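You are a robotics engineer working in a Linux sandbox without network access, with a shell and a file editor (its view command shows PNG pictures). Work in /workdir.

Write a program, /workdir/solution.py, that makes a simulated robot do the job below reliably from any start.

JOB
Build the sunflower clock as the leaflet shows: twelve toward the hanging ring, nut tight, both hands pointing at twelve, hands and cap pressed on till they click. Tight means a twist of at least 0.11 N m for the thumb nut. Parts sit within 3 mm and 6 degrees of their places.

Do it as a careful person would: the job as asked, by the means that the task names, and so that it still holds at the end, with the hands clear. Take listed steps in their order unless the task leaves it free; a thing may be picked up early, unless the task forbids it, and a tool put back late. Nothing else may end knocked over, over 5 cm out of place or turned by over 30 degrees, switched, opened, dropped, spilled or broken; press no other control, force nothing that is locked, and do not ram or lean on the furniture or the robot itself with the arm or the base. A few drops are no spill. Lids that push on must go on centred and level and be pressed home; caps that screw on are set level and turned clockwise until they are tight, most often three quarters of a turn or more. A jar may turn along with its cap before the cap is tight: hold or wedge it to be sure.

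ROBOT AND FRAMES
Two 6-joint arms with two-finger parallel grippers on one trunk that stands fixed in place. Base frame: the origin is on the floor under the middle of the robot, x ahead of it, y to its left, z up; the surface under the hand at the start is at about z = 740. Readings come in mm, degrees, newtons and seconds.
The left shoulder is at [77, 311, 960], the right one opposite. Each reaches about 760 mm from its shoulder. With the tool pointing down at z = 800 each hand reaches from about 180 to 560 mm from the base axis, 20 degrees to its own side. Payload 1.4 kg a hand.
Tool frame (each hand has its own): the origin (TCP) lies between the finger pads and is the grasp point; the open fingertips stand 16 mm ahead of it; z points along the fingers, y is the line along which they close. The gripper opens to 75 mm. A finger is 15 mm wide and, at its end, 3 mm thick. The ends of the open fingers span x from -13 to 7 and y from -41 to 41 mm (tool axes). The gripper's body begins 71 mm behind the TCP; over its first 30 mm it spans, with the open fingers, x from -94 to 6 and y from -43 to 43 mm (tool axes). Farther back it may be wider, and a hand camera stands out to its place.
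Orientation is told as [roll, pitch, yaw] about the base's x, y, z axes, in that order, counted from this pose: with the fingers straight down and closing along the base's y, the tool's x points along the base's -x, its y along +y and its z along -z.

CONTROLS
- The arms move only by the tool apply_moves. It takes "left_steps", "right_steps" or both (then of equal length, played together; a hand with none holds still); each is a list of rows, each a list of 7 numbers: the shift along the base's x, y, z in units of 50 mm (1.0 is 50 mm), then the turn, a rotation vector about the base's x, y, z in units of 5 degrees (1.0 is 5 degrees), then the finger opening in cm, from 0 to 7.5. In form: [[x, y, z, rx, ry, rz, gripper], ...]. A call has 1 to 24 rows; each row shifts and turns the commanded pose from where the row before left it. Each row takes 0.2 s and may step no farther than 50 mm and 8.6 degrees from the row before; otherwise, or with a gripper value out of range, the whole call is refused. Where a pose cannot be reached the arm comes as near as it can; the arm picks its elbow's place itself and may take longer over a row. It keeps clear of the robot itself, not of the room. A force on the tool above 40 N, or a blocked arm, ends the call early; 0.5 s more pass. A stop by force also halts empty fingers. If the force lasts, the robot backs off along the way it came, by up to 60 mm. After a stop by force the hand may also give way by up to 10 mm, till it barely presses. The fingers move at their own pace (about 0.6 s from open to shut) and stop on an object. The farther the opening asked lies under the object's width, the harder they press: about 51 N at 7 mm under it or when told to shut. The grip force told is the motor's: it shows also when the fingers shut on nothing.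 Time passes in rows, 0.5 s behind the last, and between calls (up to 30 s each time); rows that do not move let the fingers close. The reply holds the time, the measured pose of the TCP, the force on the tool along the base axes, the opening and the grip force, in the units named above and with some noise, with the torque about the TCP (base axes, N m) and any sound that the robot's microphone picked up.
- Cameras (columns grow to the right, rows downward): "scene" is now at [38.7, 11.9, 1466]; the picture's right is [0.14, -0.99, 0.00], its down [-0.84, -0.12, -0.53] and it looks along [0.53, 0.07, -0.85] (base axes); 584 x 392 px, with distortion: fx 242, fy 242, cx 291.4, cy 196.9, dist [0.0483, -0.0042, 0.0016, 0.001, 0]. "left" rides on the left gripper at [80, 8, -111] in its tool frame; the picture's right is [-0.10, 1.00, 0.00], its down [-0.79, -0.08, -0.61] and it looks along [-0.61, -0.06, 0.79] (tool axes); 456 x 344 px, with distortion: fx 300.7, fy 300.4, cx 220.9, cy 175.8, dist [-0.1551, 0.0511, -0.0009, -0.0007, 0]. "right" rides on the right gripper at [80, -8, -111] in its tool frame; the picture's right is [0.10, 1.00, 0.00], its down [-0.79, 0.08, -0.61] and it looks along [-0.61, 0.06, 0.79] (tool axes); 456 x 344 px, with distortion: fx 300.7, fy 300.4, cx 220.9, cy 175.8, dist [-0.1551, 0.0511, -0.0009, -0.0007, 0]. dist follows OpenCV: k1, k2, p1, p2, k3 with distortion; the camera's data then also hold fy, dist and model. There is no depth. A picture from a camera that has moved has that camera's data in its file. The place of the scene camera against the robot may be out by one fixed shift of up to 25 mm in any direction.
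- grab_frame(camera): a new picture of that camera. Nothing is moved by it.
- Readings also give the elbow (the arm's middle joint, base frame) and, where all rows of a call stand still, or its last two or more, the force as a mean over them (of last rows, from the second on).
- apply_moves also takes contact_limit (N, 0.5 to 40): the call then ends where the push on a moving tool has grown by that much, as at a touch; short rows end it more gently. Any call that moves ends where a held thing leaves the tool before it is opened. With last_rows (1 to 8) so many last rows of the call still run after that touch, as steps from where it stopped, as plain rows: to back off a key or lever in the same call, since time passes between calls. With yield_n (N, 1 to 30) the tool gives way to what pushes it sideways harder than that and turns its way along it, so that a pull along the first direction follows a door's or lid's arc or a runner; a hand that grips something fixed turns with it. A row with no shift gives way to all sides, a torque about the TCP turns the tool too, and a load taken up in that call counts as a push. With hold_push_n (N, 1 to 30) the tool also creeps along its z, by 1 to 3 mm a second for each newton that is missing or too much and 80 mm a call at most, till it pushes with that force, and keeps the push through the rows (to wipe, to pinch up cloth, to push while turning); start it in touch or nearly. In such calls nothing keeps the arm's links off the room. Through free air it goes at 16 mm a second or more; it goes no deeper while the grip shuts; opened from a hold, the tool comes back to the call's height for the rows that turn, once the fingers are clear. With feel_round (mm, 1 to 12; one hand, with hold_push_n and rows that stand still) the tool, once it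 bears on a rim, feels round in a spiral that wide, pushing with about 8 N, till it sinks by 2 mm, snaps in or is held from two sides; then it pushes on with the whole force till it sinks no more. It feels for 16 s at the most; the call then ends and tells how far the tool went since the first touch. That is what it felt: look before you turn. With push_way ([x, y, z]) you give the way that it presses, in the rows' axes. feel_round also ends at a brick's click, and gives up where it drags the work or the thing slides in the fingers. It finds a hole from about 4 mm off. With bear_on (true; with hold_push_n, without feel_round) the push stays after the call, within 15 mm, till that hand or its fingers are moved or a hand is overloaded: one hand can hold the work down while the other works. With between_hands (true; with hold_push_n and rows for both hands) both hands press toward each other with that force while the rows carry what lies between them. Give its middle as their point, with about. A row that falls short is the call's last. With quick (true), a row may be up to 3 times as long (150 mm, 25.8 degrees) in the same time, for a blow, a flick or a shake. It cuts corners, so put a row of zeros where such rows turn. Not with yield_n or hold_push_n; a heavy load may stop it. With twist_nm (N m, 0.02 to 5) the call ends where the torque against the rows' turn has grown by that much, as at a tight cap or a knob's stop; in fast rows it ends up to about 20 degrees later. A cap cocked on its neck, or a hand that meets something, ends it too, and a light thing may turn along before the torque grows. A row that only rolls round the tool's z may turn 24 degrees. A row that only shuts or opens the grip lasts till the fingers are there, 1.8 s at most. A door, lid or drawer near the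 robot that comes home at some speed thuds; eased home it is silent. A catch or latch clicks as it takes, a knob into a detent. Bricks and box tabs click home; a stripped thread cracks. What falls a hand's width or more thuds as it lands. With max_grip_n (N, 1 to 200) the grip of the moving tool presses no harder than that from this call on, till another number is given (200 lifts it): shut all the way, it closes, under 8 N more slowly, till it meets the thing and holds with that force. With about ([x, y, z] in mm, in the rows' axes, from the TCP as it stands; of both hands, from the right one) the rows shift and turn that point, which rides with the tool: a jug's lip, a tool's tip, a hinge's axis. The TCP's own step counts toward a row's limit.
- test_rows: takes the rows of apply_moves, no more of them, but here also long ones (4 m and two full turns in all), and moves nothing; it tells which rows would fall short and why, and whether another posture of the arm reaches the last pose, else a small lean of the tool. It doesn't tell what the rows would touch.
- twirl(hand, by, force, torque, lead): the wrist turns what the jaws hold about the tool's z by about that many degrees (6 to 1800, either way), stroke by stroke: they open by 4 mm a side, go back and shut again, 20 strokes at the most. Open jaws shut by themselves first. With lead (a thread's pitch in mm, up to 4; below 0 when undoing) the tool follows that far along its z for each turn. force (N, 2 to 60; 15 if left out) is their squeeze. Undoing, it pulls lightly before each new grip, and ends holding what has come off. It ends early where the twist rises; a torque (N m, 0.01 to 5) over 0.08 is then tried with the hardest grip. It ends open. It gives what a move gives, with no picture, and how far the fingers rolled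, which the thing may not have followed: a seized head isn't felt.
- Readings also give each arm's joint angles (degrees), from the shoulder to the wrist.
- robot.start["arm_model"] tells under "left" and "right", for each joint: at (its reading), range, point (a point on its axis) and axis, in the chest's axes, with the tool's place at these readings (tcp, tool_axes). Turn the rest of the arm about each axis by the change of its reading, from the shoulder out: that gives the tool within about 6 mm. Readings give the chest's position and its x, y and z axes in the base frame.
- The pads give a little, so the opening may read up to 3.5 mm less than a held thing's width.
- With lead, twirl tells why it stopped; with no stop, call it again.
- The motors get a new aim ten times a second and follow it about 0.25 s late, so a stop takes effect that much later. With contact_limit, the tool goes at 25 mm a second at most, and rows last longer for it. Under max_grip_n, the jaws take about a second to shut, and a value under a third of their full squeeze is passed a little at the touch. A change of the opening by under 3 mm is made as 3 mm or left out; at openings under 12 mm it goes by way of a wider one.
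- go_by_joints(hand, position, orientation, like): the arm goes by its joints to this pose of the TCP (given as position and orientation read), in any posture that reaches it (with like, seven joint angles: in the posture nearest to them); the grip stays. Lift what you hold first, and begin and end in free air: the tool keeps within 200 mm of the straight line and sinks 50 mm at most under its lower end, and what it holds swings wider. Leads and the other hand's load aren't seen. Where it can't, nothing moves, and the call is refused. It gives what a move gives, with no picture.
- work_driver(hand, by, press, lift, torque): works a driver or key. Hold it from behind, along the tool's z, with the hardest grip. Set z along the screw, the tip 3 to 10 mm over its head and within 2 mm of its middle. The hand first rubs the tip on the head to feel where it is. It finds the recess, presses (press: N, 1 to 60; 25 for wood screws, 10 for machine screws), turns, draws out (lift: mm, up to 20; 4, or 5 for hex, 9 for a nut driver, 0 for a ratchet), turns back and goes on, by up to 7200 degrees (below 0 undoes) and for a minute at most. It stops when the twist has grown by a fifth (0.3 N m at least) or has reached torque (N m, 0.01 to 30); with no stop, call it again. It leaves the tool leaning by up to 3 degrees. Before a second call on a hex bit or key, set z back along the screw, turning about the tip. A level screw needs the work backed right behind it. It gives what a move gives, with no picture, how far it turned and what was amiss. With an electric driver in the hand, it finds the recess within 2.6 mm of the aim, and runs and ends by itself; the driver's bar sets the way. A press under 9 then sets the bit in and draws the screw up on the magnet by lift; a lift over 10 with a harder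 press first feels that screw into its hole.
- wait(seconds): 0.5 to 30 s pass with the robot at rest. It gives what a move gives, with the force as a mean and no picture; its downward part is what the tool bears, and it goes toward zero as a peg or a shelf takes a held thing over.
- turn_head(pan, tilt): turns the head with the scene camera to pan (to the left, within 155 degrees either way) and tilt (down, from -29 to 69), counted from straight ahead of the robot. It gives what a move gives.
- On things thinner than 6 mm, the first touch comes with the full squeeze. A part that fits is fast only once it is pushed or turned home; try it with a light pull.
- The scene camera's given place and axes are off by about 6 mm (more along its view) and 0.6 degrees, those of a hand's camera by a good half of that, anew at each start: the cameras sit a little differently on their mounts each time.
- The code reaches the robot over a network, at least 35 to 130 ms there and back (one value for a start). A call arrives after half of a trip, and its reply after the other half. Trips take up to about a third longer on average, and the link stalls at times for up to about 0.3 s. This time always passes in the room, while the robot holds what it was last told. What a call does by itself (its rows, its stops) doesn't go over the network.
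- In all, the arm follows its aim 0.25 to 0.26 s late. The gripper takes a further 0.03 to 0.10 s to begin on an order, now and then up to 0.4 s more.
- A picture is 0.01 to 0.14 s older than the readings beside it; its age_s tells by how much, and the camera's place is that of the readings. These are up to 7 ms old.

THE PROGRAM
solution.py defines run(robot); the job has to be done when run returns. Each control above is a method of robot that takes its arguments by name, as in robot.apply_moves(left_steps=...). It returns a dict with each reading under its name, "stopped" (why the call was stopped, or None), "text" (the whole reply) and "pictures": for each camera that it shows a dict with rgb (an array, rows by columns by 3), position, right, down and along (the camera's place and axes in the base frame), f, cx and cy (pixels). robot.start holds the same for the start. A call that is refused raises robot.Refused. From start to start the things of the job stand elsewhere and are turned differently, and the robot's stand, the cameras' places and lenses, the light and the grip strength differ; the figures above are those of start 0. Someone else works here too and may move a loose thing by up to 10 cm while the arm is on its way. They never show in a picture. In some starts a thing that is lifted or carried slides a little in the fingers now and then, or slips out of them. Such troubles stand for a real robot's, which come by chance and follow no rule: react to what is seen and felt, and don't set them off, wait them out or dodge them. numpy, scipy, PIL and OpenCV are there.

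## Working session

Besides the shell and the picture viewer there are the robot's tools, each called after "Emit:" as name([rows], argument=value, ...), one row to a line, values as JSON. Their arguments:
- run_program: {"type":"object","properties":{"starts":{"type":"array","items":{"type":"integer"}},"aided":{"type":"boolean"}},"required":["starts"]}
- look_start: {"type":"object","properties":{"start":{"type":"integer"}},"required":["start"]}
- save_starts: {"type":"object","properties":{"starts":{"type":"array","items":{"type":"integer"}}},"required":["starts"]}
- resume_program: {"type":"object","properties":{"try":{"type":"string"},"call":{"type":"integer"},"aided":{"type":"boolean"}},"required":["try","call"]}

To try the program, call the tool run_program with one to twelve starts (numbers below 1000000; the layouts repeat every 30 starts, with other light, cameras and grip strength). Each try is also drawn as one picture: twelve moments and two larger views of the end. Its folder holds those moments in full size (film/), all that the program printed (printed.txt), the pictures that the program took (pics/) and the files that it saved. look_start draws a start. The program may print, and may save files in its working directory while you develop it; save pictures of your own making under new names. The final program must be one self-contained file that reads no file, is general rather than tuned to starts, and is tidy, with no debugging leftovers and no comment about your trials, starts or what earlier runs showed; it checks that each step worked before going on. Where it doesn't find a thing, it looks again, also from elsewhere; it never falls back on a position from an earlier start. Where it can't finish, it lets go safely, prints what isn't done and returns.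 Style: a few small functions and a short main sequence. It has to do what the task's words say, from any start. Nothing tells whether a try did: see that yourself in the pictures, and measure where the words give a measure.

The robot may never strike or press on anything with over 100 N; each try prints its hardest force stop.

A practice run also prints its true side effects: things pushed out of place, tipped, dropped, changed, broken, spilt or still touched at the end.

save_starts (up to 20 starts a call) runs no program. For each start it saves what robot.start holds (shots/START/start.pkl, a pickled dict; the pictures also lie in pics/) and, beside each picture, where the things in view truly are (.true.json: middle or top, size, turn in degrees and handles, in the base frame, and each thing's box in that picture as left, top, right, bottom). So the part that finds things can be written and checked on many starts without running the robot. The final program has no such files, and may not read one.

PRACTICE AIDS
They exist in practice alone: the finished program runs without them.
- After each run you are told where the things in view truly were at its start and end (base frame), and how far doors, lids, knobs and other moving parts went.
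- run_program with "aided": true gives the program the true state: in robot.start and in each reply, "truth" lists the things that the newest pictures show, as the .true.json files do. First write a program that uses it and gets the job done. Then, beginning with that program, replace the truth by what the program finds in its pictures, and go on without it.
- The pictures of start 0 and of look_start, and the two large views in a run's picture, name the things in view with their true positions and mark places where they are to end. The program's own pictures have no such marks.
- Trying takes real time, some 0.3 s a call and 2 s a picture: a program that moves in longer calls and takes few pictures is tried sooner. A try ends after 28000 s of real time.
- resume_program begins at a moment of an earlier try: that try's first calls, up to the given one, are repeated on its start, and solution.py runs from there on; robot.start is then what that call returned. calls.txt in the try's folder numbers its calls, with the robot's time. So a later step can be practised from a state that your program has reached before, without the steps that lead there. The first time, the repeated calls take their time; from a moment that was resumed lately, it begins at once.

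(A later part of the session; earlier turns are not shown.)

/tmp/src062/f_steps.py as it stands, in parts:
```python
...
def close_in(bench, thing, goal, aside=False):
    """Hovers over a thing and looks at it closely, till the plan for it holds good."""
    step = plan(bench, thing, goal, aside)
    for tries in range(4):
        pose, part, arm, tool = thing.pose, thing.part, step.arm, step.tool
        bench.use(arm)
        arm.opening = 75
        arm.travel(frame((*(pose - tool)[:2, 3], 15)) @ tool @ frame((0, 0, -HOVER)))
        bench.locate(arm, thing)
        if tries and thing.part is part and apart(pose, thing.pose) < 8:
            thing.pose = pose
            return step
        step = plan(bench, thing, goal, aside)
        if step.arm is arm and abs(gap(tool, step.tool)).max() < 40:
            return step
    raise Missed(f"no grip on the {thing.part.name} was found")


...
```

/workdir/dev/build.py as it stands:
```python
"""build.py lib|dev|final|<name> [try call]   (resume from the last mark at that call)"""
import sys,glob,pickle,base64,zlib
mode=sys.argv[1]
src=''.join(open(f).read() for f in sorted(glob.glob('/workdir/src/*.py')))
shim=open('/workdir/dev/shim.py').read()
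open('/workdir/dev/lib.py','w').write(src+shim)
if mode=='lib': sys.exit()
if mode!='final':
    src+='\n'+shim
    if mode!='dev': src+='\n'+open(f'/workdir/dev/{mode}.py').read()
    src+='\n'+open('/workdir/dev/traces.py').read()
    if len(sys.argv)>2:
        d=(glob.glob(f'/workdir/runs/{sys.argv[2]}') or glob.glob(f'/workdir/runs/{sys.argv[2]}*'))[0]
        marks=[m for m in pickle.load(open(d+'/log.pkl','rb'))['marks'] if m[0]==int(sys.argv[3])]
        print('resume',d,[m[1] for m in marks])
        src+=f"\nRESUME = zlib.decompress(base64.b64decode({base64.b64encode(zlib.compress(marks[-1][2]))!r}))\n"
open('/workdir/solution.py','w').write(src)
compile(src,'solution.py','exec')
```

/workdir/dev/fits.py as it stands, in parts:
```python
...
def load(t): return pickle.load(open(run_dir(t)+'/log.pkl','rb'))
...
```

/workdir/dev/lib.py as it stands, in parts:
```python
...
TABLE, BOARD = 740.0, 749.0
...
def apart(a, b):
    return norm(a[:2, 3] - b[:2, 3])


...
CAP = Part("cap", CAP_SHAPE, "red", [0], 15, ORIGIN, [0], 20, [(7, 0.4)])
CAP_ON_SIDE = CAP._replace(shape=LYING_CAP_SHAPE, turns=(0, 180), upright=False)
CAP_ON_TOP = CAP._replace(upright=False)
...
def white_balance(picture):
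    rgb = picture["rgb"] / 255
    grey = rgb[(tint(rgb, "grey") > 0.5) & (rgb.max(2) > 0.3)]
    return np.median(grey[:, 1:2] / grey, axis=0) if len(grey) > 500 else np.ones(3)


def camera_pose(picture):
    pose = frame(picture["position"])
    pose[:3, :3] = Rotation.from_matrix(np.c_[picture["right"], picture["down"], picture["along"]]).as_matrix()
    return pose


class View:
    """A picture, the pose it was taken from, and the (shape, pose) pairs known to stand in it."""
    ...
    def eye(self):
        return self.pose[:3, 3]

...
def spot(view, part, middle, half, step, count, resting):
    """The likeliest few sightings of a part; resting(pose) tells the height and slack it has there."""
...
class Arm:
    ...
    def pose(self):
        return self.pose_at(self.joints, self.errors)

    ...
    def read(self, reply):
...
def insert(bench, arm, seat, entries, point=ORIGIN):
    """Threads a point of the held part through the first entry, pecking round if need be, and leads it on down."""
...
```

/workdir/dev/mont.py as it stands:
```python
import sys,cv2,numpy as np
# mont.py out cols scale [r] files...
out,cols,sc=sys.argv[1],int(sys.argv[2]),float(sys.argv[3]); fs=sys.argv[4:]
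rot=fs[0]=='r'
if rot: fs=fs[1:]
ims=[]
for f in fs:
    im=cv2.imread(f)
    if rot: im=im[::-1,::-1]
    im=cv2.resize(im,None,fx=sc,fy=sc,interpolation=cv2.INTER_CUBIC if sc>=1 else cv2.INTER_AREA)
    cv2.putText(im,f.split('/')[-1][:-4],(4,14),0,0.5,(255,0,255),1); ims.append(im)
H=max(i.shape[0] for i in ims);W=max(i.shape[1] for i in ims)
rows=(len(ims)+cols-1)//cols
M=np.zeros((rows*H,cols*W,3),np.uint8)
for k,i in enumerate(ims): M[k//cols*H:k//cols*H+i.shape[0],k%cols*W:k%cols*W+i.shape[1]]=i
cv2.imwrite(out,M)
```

```bash
cd /workdir && for s in 625 591; do echo $s; ls runs/062_start$s/pics | grep png | sort -n | awk -F_ '{printf "%s%s ", $1, substr($2,1,1)}' | fold -w 200 | tail -4; echo; done; python3 dev/mont.py /tmp/m365.png 4 0.8 r runs/062_start365/pics/{074,076,086,102}_right.png; python3 - <<'EOF'
import pickle
m=pickle.load(open('/workdir/runs/061_start2010/log.pkl','rb'))['marks']
print([(x[0],x[1]) for x in m])
EOF
tail -30 runs/061_start2010/printed.txt | cut -c1-200
```

```text
625
651s 654r 657r 659r 666r 671r 679r 682r 684r 686r 688r 690r 692r 696r 701l 703l 710l 714l 723r 727s 730l 732l 738l 743l 745l 747l 749l 751l 753l 755l 757l 759l 761l 763l 765l 767l 770l 772l 774l 779l 
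782l 787l 799l 813l 827l 841l 855l 870l 886l 899l 913l 929l 944l 960l 970l 976l 981r 983r 992r 1003r 1005r 1012r 1017r 1019r 1021r 1023r 1025r 1027r 1029r 1031r 1033r 1035r 1037r 1039r 1042r 1044r 104
6r 1048r 1058r 1060r 1066r 1077r 1079r 1089r 1094r 1096r 1098r 1100r 1102r 1104r 1106r 1108r 1110r 1112r 1124l 1126l 1135l 1140l 1142l 1144l 1147l 1149l 1151l 1153l 1155l 1157l 1159l 1161l 1163l 1173l
 
591
655l 657l 659l 661l 664l 668l 672s 675r 678r 680r 689l 692l 698r 701r 703r 713r 719r 728r 730r 732r 735r 737r 739r 741r 743r 745r 747r 749r 751r 753r 757r 762l 764l 773l 779l 781l 783l 785l 787l 789l 
791l 793l 795l 797l 799l 801l 803l 805l 807l 809l 811l 813l 815l 817l 822l 825l 831l 843l 855l 869l 882l 895l 908l 921l 936l 949l 964l 977l 990l 1000l 1006l 1011r 1013r 1020r 1031r 1033r 1040r 1044r 1
046r 1048r 1050r 1052r 1054r 1056r 1058r 1060r 1062r 1064r 1066r 1068r 1070r 1072r 1074r 1077r 1079r 1081r 1091r 1093r 1101r 1112r 1114r 1121r 1127r 1129r 1131r 1133r 1135r 1137r 1151l 1153l 1161l 117
3l 1177l 1181l 1185l 1193l 1196l 1199l 1202l 1205l 1216r 1221l 1224l 1226l 1233l 1243l 1246l 1248l 1260l 1265l 1267l 1269l 1271l 1273l 1275l 1277l 1279l 1281l 1290l 
[(41, 'gather'), (43, 'set_petal'), (43, 'centre_clock'), (43, 'fetch'), (47, 'lift'), (58, 'set_down'), (64, 'shift'), (80, 'fetch'), (85, 'lift'), (98, 'approach'), (103, 'insert'), (118, 'mount'), (121, 'set_petal'), (121, 'centre_clock'), (121, 'fetch'), (124, 'lift'), (137, 'set_down'), (147, 'lift'), (160, 'approach'), (166, 'insert'), (193, 'mount'), (196, 'set_petal'), (196, 'centre_clock'), (196, 'fetch'), (201, 'lift'), (211, 'approach'), (216, 'insert'), (245, 'mount'), (248, 'set_petal'), (248, 'centre_clock'), (248, 'fetch'), (254, 'lift'), (265, 'set_down'), (276, 'lift'), (286, 'approach'), (292, 'insert'),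 (327, 'mount'), (330, 'set_petal'), (330, 'centre_clock'), (330, 'fetch'), (334, 'lift'), (347, 'approach'), (352, 'insert'), (383, 'mount'), (386, 'set_petal'), (386, 'centre_clock'), (386, 'fetch'), (389, 'drag'), (398, 'lift'), (408, 'approach'), (414, 'insert'), (453, 'mount'), (456, 'set_petal'), (456, 'centre_clock'), (456, 'fetch'), (459, 'drag'), (467, 'lift'), (478, 'approach'), (484, 'insert'), (513, 'mount'), (516, 'set_petal'), (516, 'centre_clock'), (516, 'fetch'), (519, 'lift'), (532, 'set_down'), (543, 'lift'), (555, 'approach'), (561, 'insert'), (600, 'mount'), (603, 'strays'), (610, 'set_face'), (614, 'fetch'), (617, 'lift'), (629, 'free_hand'), (631, 'free_hand'), (638, 'gather'), (642, 'set_face'), (642, 'centre_clock'), (642, 'strays'), (651, 'fetch'), (654, 'lift'), (676, 'insert'), (688, 'mount'), (691, 'set_nut'), (691, 'fetch'), (696, 'lift'), (706, 'approach'), (707, 'free_hand'), (709, 'free_hand'), (714, 'gather'), (748, 'set_nut'), (748, 'gather'), (782, 'gather'), (816, 'free_hand'), (818, 'free_hand'), (823, 'gather'), (857, 'set_nut'), (857, 'gather'), (891, 'gather'), (925, 'free_hand'), (927, 'free_hand'), (934, 'gather'), (968, 'set_nut'), (968, 'gather'), (1002, 'gather'), (1036, 'free_hand'), (1038, 'free_hand'), (1043, 'gather'), (1077, 'set_nut'), (1077, 'gather'), (1111, 'gather'), (1145, 'free_hand'), (1147, 'free_hand'), (1154, 'gather'), (1188, 'set_nut'), (1188, 'gather'), (1222, 'gather'), (1256, 'free_hand'), (1258, 'free_hand'), (1263, 'gather'), (1297, 'set_nut'), (1297, 'gather'), (1331, 'gather'), (1365, 'free_hand'), (1367, 'free_hand'), (1374, 'gather'), (1408, 'set_nut'), (1408, 'gather'), (1442, 'gather'), (1476, 'free_hand'), (1478, 'free_hand'), (1482, 'end')]
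Missed: the right arm was stopped (stopped in row 7 (right hand): the held thing left the tool; the commanded pose is now the measured one).
Missed: the left arm was stopped (stopped in row 9 (left hand): the held thing left the tool; the commanded pose is now the measured one).
Missed: the thumb nut was not found.
Missed: the thumb nut was not found.
Missed: the thumb nut was not found.
Missed: the thumb nut was not found.
Missed: the thumb nut was not found.
Missed: the thumb nut was not found.
Missed: the thumb nut was not found.
Not done: gave up after 8 tries. On the clock: ['petal', 'petal', 'petal', 'petal', 'petal', 'petal', 'petal', 'petal', 'face'].
calls 1482 sim 2053.8 real 1931 cpu 106
```

View /tmp/m365.png

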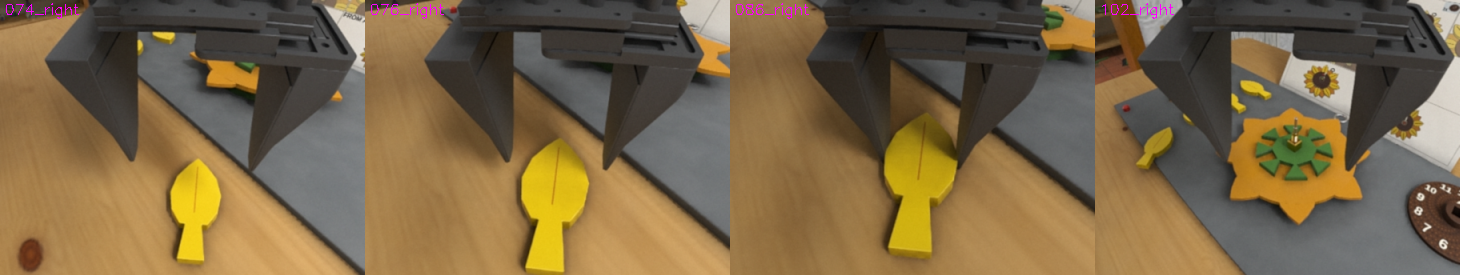

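```bash
cd /workdir && P=runs/062_start625/pics; python3 dev/mont.py /tmp/m625.png 4 0.8 r $P/{701,703,710,714}_left.png $P/{730,732,738,743}_left.png; P=runs/062_start591/pics; python3 dev/mont.py /tmp/m591.png 4 0.8 r $P/{1151,1153,1161,1173,1177,1181,1185,1193,1196,1199,1202,1205,1221,1224,1226,1233,1243,1246,1248,1260}_left.png
```

```text
(no output)
```

View /tmp/m625.png

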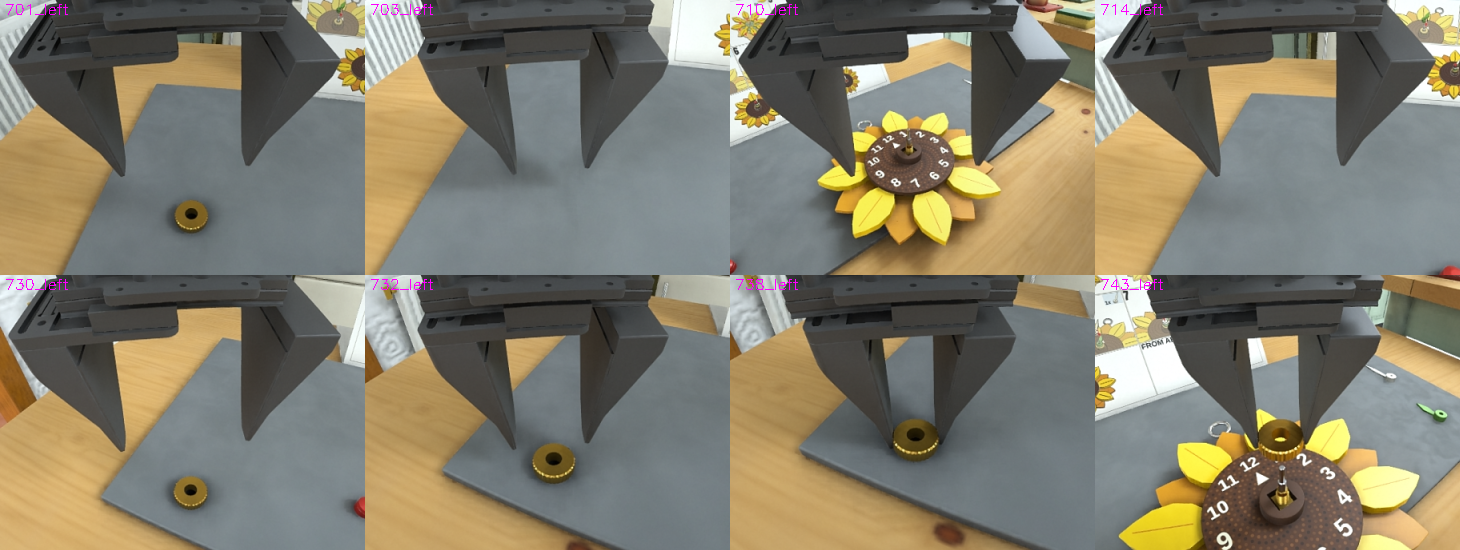

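View /tmp/m591.png

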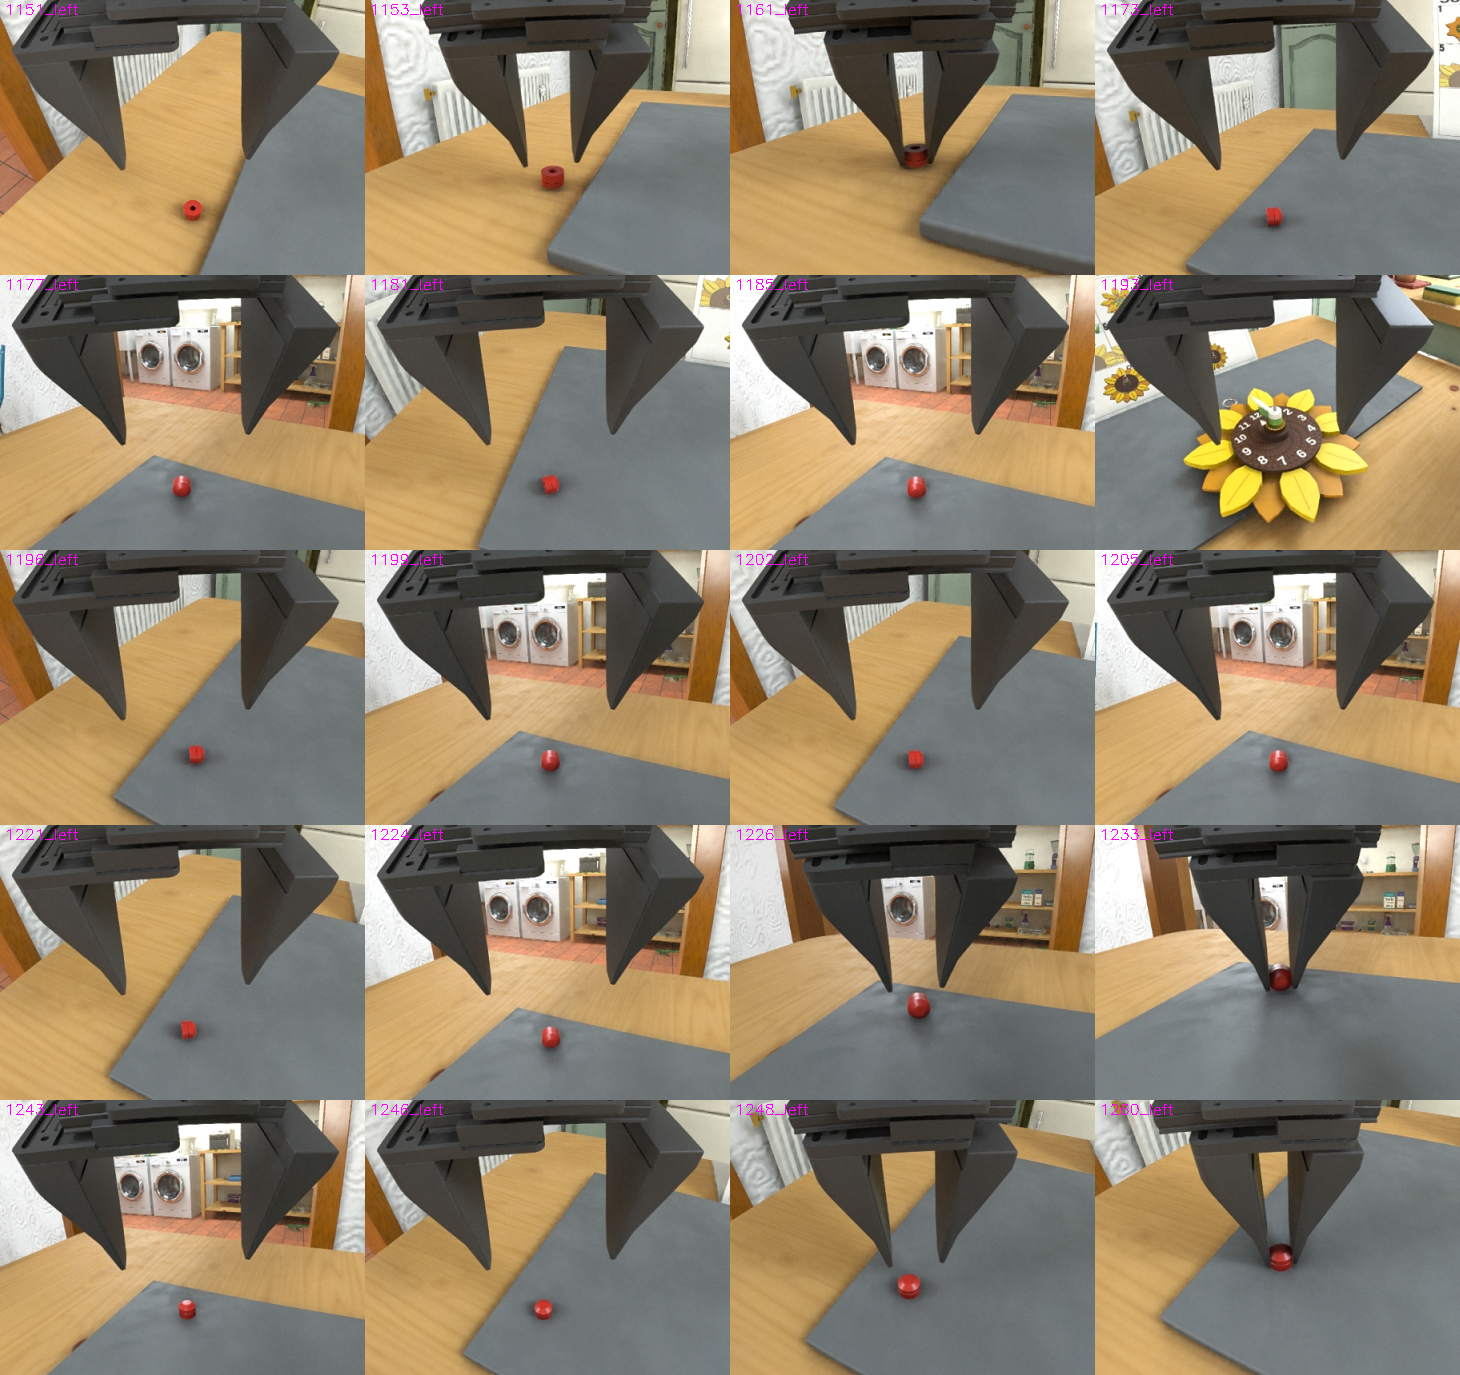

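```bash
cd /workdir && python3 dev/build.py lib && cat > /tmp/cap591.py <<'EOF'
import sys,json; sys.path.insert(0,'/workdir/dev')
from lib import *
from PIL import Image
P='/workdir/runs/062_start591/pics/'
def load(n):
    d=json.load(open(P+n+'.json')); d={k:(np.array(v) if isinstance(v,list) else v) for k,v in d.items()}
    d['rgb']=np.array(Image.open(P+n+'.png').convert('RGB')); return d
g=white_balance(load('000_left'))
for n in (1173,1177,1181,1185,1196,1199,1202,1205,1221,1224):
    p=load(f'{n}_left'); v=View(p,g,camera_pose(p))
    mid=v.eye+v.pose[:3,:3]@np.array([0,-0.3,1]); ray=mid-v.eye; mid=v.eye+ray*(BOARD-v.eye[2])/ray[2]
    f=spot(v,CAP,mid,(100,100),1.5,1,lambda _:(BOARD,(5,5,3,0.7,0.7,10)))[0]
    print(n,{id(CAP):'upright',id(CAP_ON_SIDE):'side',id(CAP_ON_TOP):'top'}[id(f.part)],round(f.score,2),f.pose[:3,3].round())
EOF
python3 /tmp/cap591.py
```

```text
1173 side 1.0 [454. 494. 748.]
1177 upright 0.93 [445. 489. 750.]
1181 side 0.97 [447. 492. 748.]
1185 side 0.97 [445. 487. 747.]
1196 side 1.0 [448. 491. 748.]
1199 side 0.97 [446. 487. 748.]
1202 side 1.0 [448. 492. 748.]
1205 side 0.97 [444. 489. 748.]
1221 side 1.0 [448. 490. 748.]
1224 side 0.97 [446. 488. 748.]
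```

```bash
cd /workdir && python3 - <<'EOF'
p='src/f_steps.py'; s=open(p).read()
old="""        if tries and thing.part is part and apart(pose, thing.pose) < 8:
            thing.pose = pose
            return step
"""
new="""        fallen = tries > 1 and not part.upright  # seen end on, a fallen part may look upright
        if tries and (thing.part is part or fallen) and apart(pose, thing.pose) < 8:
            thing.pose, thing.part = pose, part
            return step
"""
assert s.count(old)==1; open(p,'w').write(s.replace(old,new))
EOF
cat dev/shim.py dev/traces.py | cut -c1-170; python3 dev/build.py dev 061_start2010 714
```

```text
# ---------------------------------------------------------------- development shim
import pickle, time, os, traceback, base64, zlib
np.set_printoptions(precision=1, suppress=True, linewidth=200)
LOG, FITS, MARKS = [], [], []
NOW = {"t": 0.0, "n": 0, "pic": 0, "truth": [], "bench": None, "loud": True}
ALL_PARTS = {p.name: p for p in (BACK, PETAL, FACE, NUT, HOUR, MINUTE, CAP)}
ALL_PARTS.update(side=CAP_ON_SIDE, top=CAP_ON_TOP, rim=NUT_ON_RIM)
part_key = lambda p: next(k for k, v in ALL_PARTS.items() if v is p)
RESUME = None
TRUE_NAMES = {"petal": "wooden petal", "face": "seed face", "cap": "end cap"}


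def shape_name(shape):
    for k, v in globals().items():
        if v is shape:
            return k
    for w in range(-3, 80):
        if fingers(w) is shape:
            return f"fingers({w})"


class Spy:
    def __init__(self, robot):
        self.real, self.start, self.Refused = robot, robot.start, robot.Refused

    def __getattr__(self, name):
        if name.startswith("__") or name == "real":

        def call(**kw):
            r = getattr(self.real, name)(**kw)
            NOW["n"] += 1
            NOW["t"] = r.get("t", NOW["t"])
            NOW["reply"] = r
            if r.get("pictures"):
                NOW["pic"] = NOW["n"]
                NOW["truth"] = r.get("truth", [])
            b = NOW["bench"]
            LOG.append((NOW["n"], name, kw, {k: v for k, v in r.items() if k != "pictures"},
                        b and [(a.aim.copy(), a.errors.copy()) for a in b.arms]))
            extra = [l for l in r["text"].split("\n") if l and not l.startswith(("left_", "right_", "chest", "head", "t:")) and "joints allow" not in l and "stops so far"
            if extra and name != "grab_frame":
                say("   >>", name, " | ".join(extra)[:300])
            return r
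        return call


Arm.force = property(lambda arm: np.array(NOW["reply"].get(arm.side + "_wrist_force", [0, 0, 0])))


def say(*a):
    line = " ".join(str(x) for x in [f"[{NOW['n']} {NOW['t']:.0f}s]", *[round(float(x), 2) if isinstance(x, (float, np.floating)) else x for x in a]])
    with open("say.txt", "a") as f:
        f.write(line + "\n")


def pp(P):
    return np.r_[P[:3, 3], heading(P)]


def true_near(thing, pose):
    t = [t for t in NOW["truth"] if t["name"] == TRUE_NAMES.get(thing.part.name, thing.part.name)]
    if not t:
        return ""
    t = min(t, key=lambda t: norm(np.array(t["centre"]) - pose[:3, 3]))
    return f"true {t['centre']} {t['yaw']} tilt {t['tilt']}"


def true_gap(thing, b, seat):
    """true offset of the part's middle from where the seat would put it, in the seat's axes"""
    c = [t for t in NOW["truth"] if t["name"] == "clock back"]
    t = [t for t in NOW["truth"] if t["name"] == TRUE_NAMES.get(thing.part.name, thing.part.name)]
    if not c or not t:
        return ""
    goal = frame((*c[0]["centre"][:2], STAR), c[0]["yaw"] + 90) @ frame((-12, 0, 0)) @ seat
    t = min(t, key=lambda t: norm(np.array(t["centre"]) - goal[:3, 3]))
    mid = (thing.part.shape.points.max(0) + thing.part.shape.points.min(0)) / 2
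    return f"TRUE {carry(inv(goal), t['centre']) - mid} yaw {wrap(t['yaw'] + (0 if thing.part is PETAL else 90) - heading(goal)):.0f} tilt {t['tilt']}"


def state(b):
    things = [b.clock, *b.loose, *b.mounted]
    idx = lambda t: ([i for i, u in enumerate(things) if u is t] + [None])[0]
    return pickle.dumps(dict(
        bench={k: v for k, v in vars(b).items() if k not in ("robot", "arms", "clock", "loose", "mounted", "gone", "way", "failed_ways")},
        things=[{**vars(t), "part": part_key(t.part)} for t in things], nloose=len(b.loose),
        arms=[{**{k: v for k, v in vars(a).items() if k not in ("robot", "picture")}, "held": idx(a.held)} for a in b.arms], n=NOW["n"], t=NOW["t"]))


def restore(blob, robot):
    d = pickle.loads(blob)
    b = Bench.__new__(Bench)
    vars(b).update(d["bench"], robot=robot, gone=[], way=None, failed_ways=[])
    things = []
    for t in d["things"]:
        th = Thing(ALL_PARTS[t["part"]], t["pose"])
        vars(th).update({k: v for k, v in t.items() if k != "part"})
        things.append(th)
    b.clock, b.loose, b.mounted = things[0], things[1:1 + d["nloose"]], things[1 + d["nloose"]:]
    for t in b.mounted:
        t.pose = next((s for s in SLOTS if np.allclose(s, t.pose)), t.pose)
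    b.arms = []
    for a in d["arms"]:
        arm = Arm.__new__(Arm)
        vars(arm).update(a, robot=robot, picture=None, held=None if a["held"] is None else things[a["held"]])
        b.arms.append(arm)
    NOW["n"], NOW["t"], NOW["bench"] = d["n"], d["t"], b
    return b


def dump():
    pickle.dump(dict(log=LOG, fits=FITS, marks=MARKS), open("log.pkl", "wb"))


def brief(x):
    if isinstance(x, Thing):
        return f"{part_key(x.part)}{pp(x.pose)}"
    if isinstance(x, Arm):
        return x.side[0].upper()
    if isinstance(x, Part):
        return x.name
    if isinstance(x, Plan):
        return f"{x.kind} {x.arm.side[0].upper()} tool{pp(x.tool @ FLIP)} lean {tilt(x.tool @ FLIP):.0f} to{pp(x.target)}"
    if isinstance(x, np.ndarray):
        return str(pp(x) if x.shape == (4, 4) else x)
    if isinstance(x, (tuple, list)):
        return "(" + " ".join(brief(y) for y in x) + ")"
    if isinstance(x, (float, np.floating)):
        return f"{x:.2f}"
    if isinstance(x, Bench) or callable(x):
        return ""
    return str(x)


def trace(owner, name, after=None, before=True, mark=True):
    ns = globals() if owner is None else None
    f = ns.get(name) if ns else getattr(owner, name, None)
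    if f is None:
        return

    @functools.wraps(f)
    def g(*a, **k):
        if mark and NOW["bench"] and NOW["bench"].clock.pose is not None:
            MARKS.append((NOW["n"], name, state(NOW["bench"])))
        if before:
            say(name, *[brief(x) for x in a])
        pre = NOW["bench"] and dict(clock=NOW["bench"].clock.pose, holds=[x.hold for x in NOW["bench"].arms])
        try:
            r = f(*a, **k)
        except Missed as e:
            if not getattr(e, "told", 0):
                say("  MISSED in", name, e)
                e.told = 1
            raise
        if after:
            after(r, pre, *a, **k)
        return r
    if ns:
        ns[name] = g
    else:
        setattr(owner, name, g)


_fit = fit


def fit(view, shape, guess, slack, reaches=(12, 8, 5, 3, 2, 2), axes=np.eye(4), first_step=np.zeros(3)):
    pose, share = _fit(view, shape, guess, slack, reaches, axes, first_step)
    views = [view]
    FITS.append(dict(n=NOW["pic"], views=[(getattr(v, "number", None), v.pose.copy(), [(shape_name(s), p.copy()) for s, p in v.things]) for v in views],
                     shape=shape_name(shape), guess=guess.copy(), slack=slack, reaches=reaches, axes=axes, pose=pose, share=share))
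    NOW["share"] = share
    return pose, share


_fit_round = fit_round


def fit_round(*a, **k):
    r = _fit_round(*a, **k)
    NOW["share"] = r[1]
    FITS.append({**next(f for f in FITS[::-1] if f["pose"] is r[0]), "chosen": 1})
    return r


_view = View.__init__


def _view_init(self, *a, **k):
    _view(self, *a, **k)
    self.number = NOW["pic"]


View.__init__ = _view_init
_bench = Bench.__init__


def _bench_init(self, robot):
    _bench(self, robot)
    NOW["bench"] = self


Bench.__init__ = _bench_init

ret = lambda r, pre, *a, **k: say("  ->", brief(r))
for _n in "centre_clock set_petal set_face set_nut tuck_in_petals tighten_nut press_on shift fetch set_down drag approach insert lift free_hand".split():
    trace(None, _n)
trace(None, "close_in", ret, before=False, mark=False)
trace(None, "mount")
trace(None, "is_seated", lambda r, pre, b, arm, th, seat: say("  seated", r, th.part.name, gap(b.clock.pose @ seat, FITS[-1]["pose"]), "share", NOW["share"], true_gap(th,
trace(None, "strays")
trace(None, "stroke", lambda r, pre, b, arm, a, e, h: say("   stroke", e, "tw", arm.twist, "Tz", arm.torque, "lag", arm.aim - arm.joints, "w", arm.width, "F", arm.force, 
trace(Arm, "push", lambda r, pre, arm, f, *a: say("   push", f, arm.clicked, "z", arm.held and (arm.pose @ arm.hold)[2, 3] - STAR, "lag", arm.aim - arm.joints, "F", arm.f
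trace(Arm, "press", lambda r, pre, arm, f, *a: say("   press", f, arm.clicked, "z", arm.held and (arm.pose @ arm.hold)[2, 3] - STAR, "F", arm.force), before=False, mark=F
trace(Bench, "read_dial", lambda r, pre, b, arm: say("  dial", r, "clock", pp(b.clock.pose)), before=False, mark=False)
trace(Bench, "gather")
trace(Bench, "find_clock", lambda r, pre, b: say("  found clock", pp(b.clock.pose), true_near(b.clock, b.clock.pose)), before=False, mark=False)
_follow = Arm.follow
def follow_(arm, path, rest=1, learn=True):
    _follow(arm, path, rest, learn)
    if arm.opening == 0 and not arm.held:
        say("   poke tip", carry(arm.pose, TIP), "aimed", carry(arm.pose_at(path[-1], arm.errors), TIP), "F", arm.force)
Arm.follow = follow_
_tighten = tighten_nut
def tighten_nut(b, arm):
    NOW["quiet"] = 1
    try:
        return _tighten(b, arm)
    finally:
        NOW["quiet"] = 0
trace(None, "pick", lambda r, pre, b, th, arm, tool: say("  picked at", carry(inv(th.pose) @ arm.pose, TIP), "w", arm.width, "F", arm.force), before=False, mark=False)
trace(Bench, "sight_clock", lambda r, pre, b, arm, *a, **k: NOW.get("quiet") or say("  clock", pp(b.clock.pose), "d", gap(pre["clock"], b.clock.pose), "tilt", tilt(b.cloc
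trace(Bench, "learn_errors", lambda r, pre, b, arm, *a, **k: say("  errors", arm.errors, "clock", pp(b.clock.pose), "tilt", tilt(b.clock.pose)), before=False, mark=False)
trace(Bench, "sight", lambda r, pre, b, arm, th: say("  sight", brief(th), NOW["share"]), before=False, mark=False)
_lower = lower
def lower(*a, **k):
    NOW["quiet"] = 1
    try:
        r = _lower(*a, **k)
        say("  lower ->", r)
        return r
    finally:
        NOW["quiet"] = 0
trace(Bench, "sight_hold", lambda r, pre, b, arm, *a, **k: say("  hold", np.r_[arm.hold[:3, 3]], "d", gap(pre["holds"][b.arms.index(arm)], arm.hold), "share", NOW["share"
trace(Bench, "locate", lambda r, pre, b, arm, th: say("  located", brief(th), "tilt", tilt(th.pose), true_near(th, th.pose)), before=False, mark=False)
trace(Bench, "survey", lambda r, pre, b, *a, **k: say("survey missing", [p.name for p in LOOSE if b.missing(p)], "tray", pp(b.tray), "clock", pp(b.clock.pose), *[brief(t)
trace(Arm, "find_fingers", lambda r, pre, arm: say("  mount", gap(arm.told_mount, arm.mount), NOW["share"]), before=False, mark=False)
trace(Arm, "edge", lambda r, pre, arm, point, shift, turn=0: say("     edge", np.array2string(shift, precision=2), turn * 1.0, "z", carry(arm.pose, point)[2] - STAR, "sh"
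_run = run


def run(robot):
    robot = Spy(robot)
    t0 = time.time()
    try:
        if "main" in globals():
            main(restore(RESUME, robot) if RESUME else Bench(robot))
        else:
            if RESUME:
                Bench.__init__ = lambda self, robot: (vars(self).update(vars(restore(RESUME, robot))), NOW.update(bench=self))[0]
                Bench.calibrate = lambda self: None
                for n, done in (("set_petals", FACE), ("set_face", FACE), ("screw_on_nut", HOUR), ("centre_clock", FACE)):
                    globals()[n] = lambda b, f=globals()[n], done=done: b.is_on(done) or f(b)
                Bench.find_clock = lambda b, f=Bench.find_clock: b.is_on(FACE) or f(b)
                globals()["press_on"] = lambda b, part, seat, f=press_on: b.is_on(part) or f(b, part, seat)
            _run(robot)
    except Exception:
        say(traceback.format_exc())
        print(traceback.format_exc()[-700:])
    finally:
        if NOW["bench"] and NOW["bench"].clock.pose is not None:
            MARKS.append((NOW["n"], "end", state(NOW["bench"])))
        dump()
        print("calls", NOW["n"], "sim", NOW["t"], "real", round(time.time() - t0), "cpu", round(time.process_time()))
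resume /workdir/runs/061_start2010 ['gather']
```

Emit:
resume_program(try="061_start2010", call=714, aided=false)

```text
start 2010: the program ran to its end; ended at 3401 s after 1665 calls; force stops 0; side effects: none; picture: runs/063_start2010/film.png
truly, at the start (base frame, mm): clock back middle [546.0, 107.0, 794.0], turned -90.0 degrees; wooden petal middle [350.0, 313.0, 751.0], turned 137.0 degrees; wooden petal middle [330.0, 401.0, 750.0], turned 1.0 degrees; wooden petal middle [565.0, 330.0, 754.0], turned 90.0 degrees; wooden petal middle [640.0, 330.0, 754.0], turned 90.0 degrees; wooden petal middle [447.0, -310.0, 754.0], turned -60.0 degrees; wooden petal middle [409.0, -93.0, 754.0], turned 107.0 degrees; wooden petal middle [561.0, 504.0, 754.0], turned -82.0 degrees; wooden petal middle [688.0, 460.0, 754.0], turned -3.0 degrees; seed face middle [608.0, -134.0, 758.0], turned -90.0 degrees; thumb nut middle [485.0, 437.0, 753.0], turned -90.0 degrees; hour hand middle [438.0, -228.0, 753.0], turned -90.0 degrees; minute hand middle [558.0, -254.0, 753.0], turned -90.0 degrees; end cap middle [434.0, 357.0, 755.0], turned 126.0 degrees; sunflower clock parts board middle [534.0, 107.0, 744.0], turned -90.0 degrees; sponge middle [485.0, -555.0, 896.0]
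truly, at the end (base frame, mm): clock back middle [442.0, 40.0, 794.0], turned -89.0 degrees; wooden petal middle [511.0, 76.0, 778.0], turned 24.0 degrees; wooden petal middle [513.0, 8.0, 778.0], turned -21.0 degrees; wooden petal middle [462.0, 124.0, 778.0], turned 69.0 degrees; wooden petal middle [349.0, 72.0, 778.0], turned 157.0 degrees; wooden petal middle [466.0, -42.0, 778.0], turned -66.0 degrees; wooden petal middle [397.0, -44.0, 778.0], turned -111.0 degrees; wooden petal middle [394.0, 121.0, 778.0], turned 113.0 degrees; wooden petal middle [350.0, 6.0, 778.0], turned -158.0 degrees; seed face middle [430.0, 40.0, 792.0], turned -88.0 degrees; thumb nut middle [430.0, 39.0, 805.0], turned 104.0 degrees; hour hand middle [445.0, 40.0, 817.0], turned -89.0 degrees; minute hand middle [455.0, 41.0, 828.0], turned -89.0 degrees; end cap middle [430.0, 40.0, 839.0], turned 81.0 degrees; coffee bean beaker middle [340.0, -650.0, 920.0], turned 90.0 degrees; sponge middle [485.0, -555.0, 896.0]
Missed: the nut did not get tight.
Missed: the nut did not get tight.
Missed: the nut did not get tight.
Not done: not seen in place: petal, petal, petal, petal, petal. On the clock: ['petal', 'petal', 'petal', 'petal', 'petal', 'petal', 'petal', 'petal', 'face', 'thumb nut', 'hour hand', 'minute hand', 'cap'].
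calls 2379 sim 3401.1 real 6066 cpu 103
```

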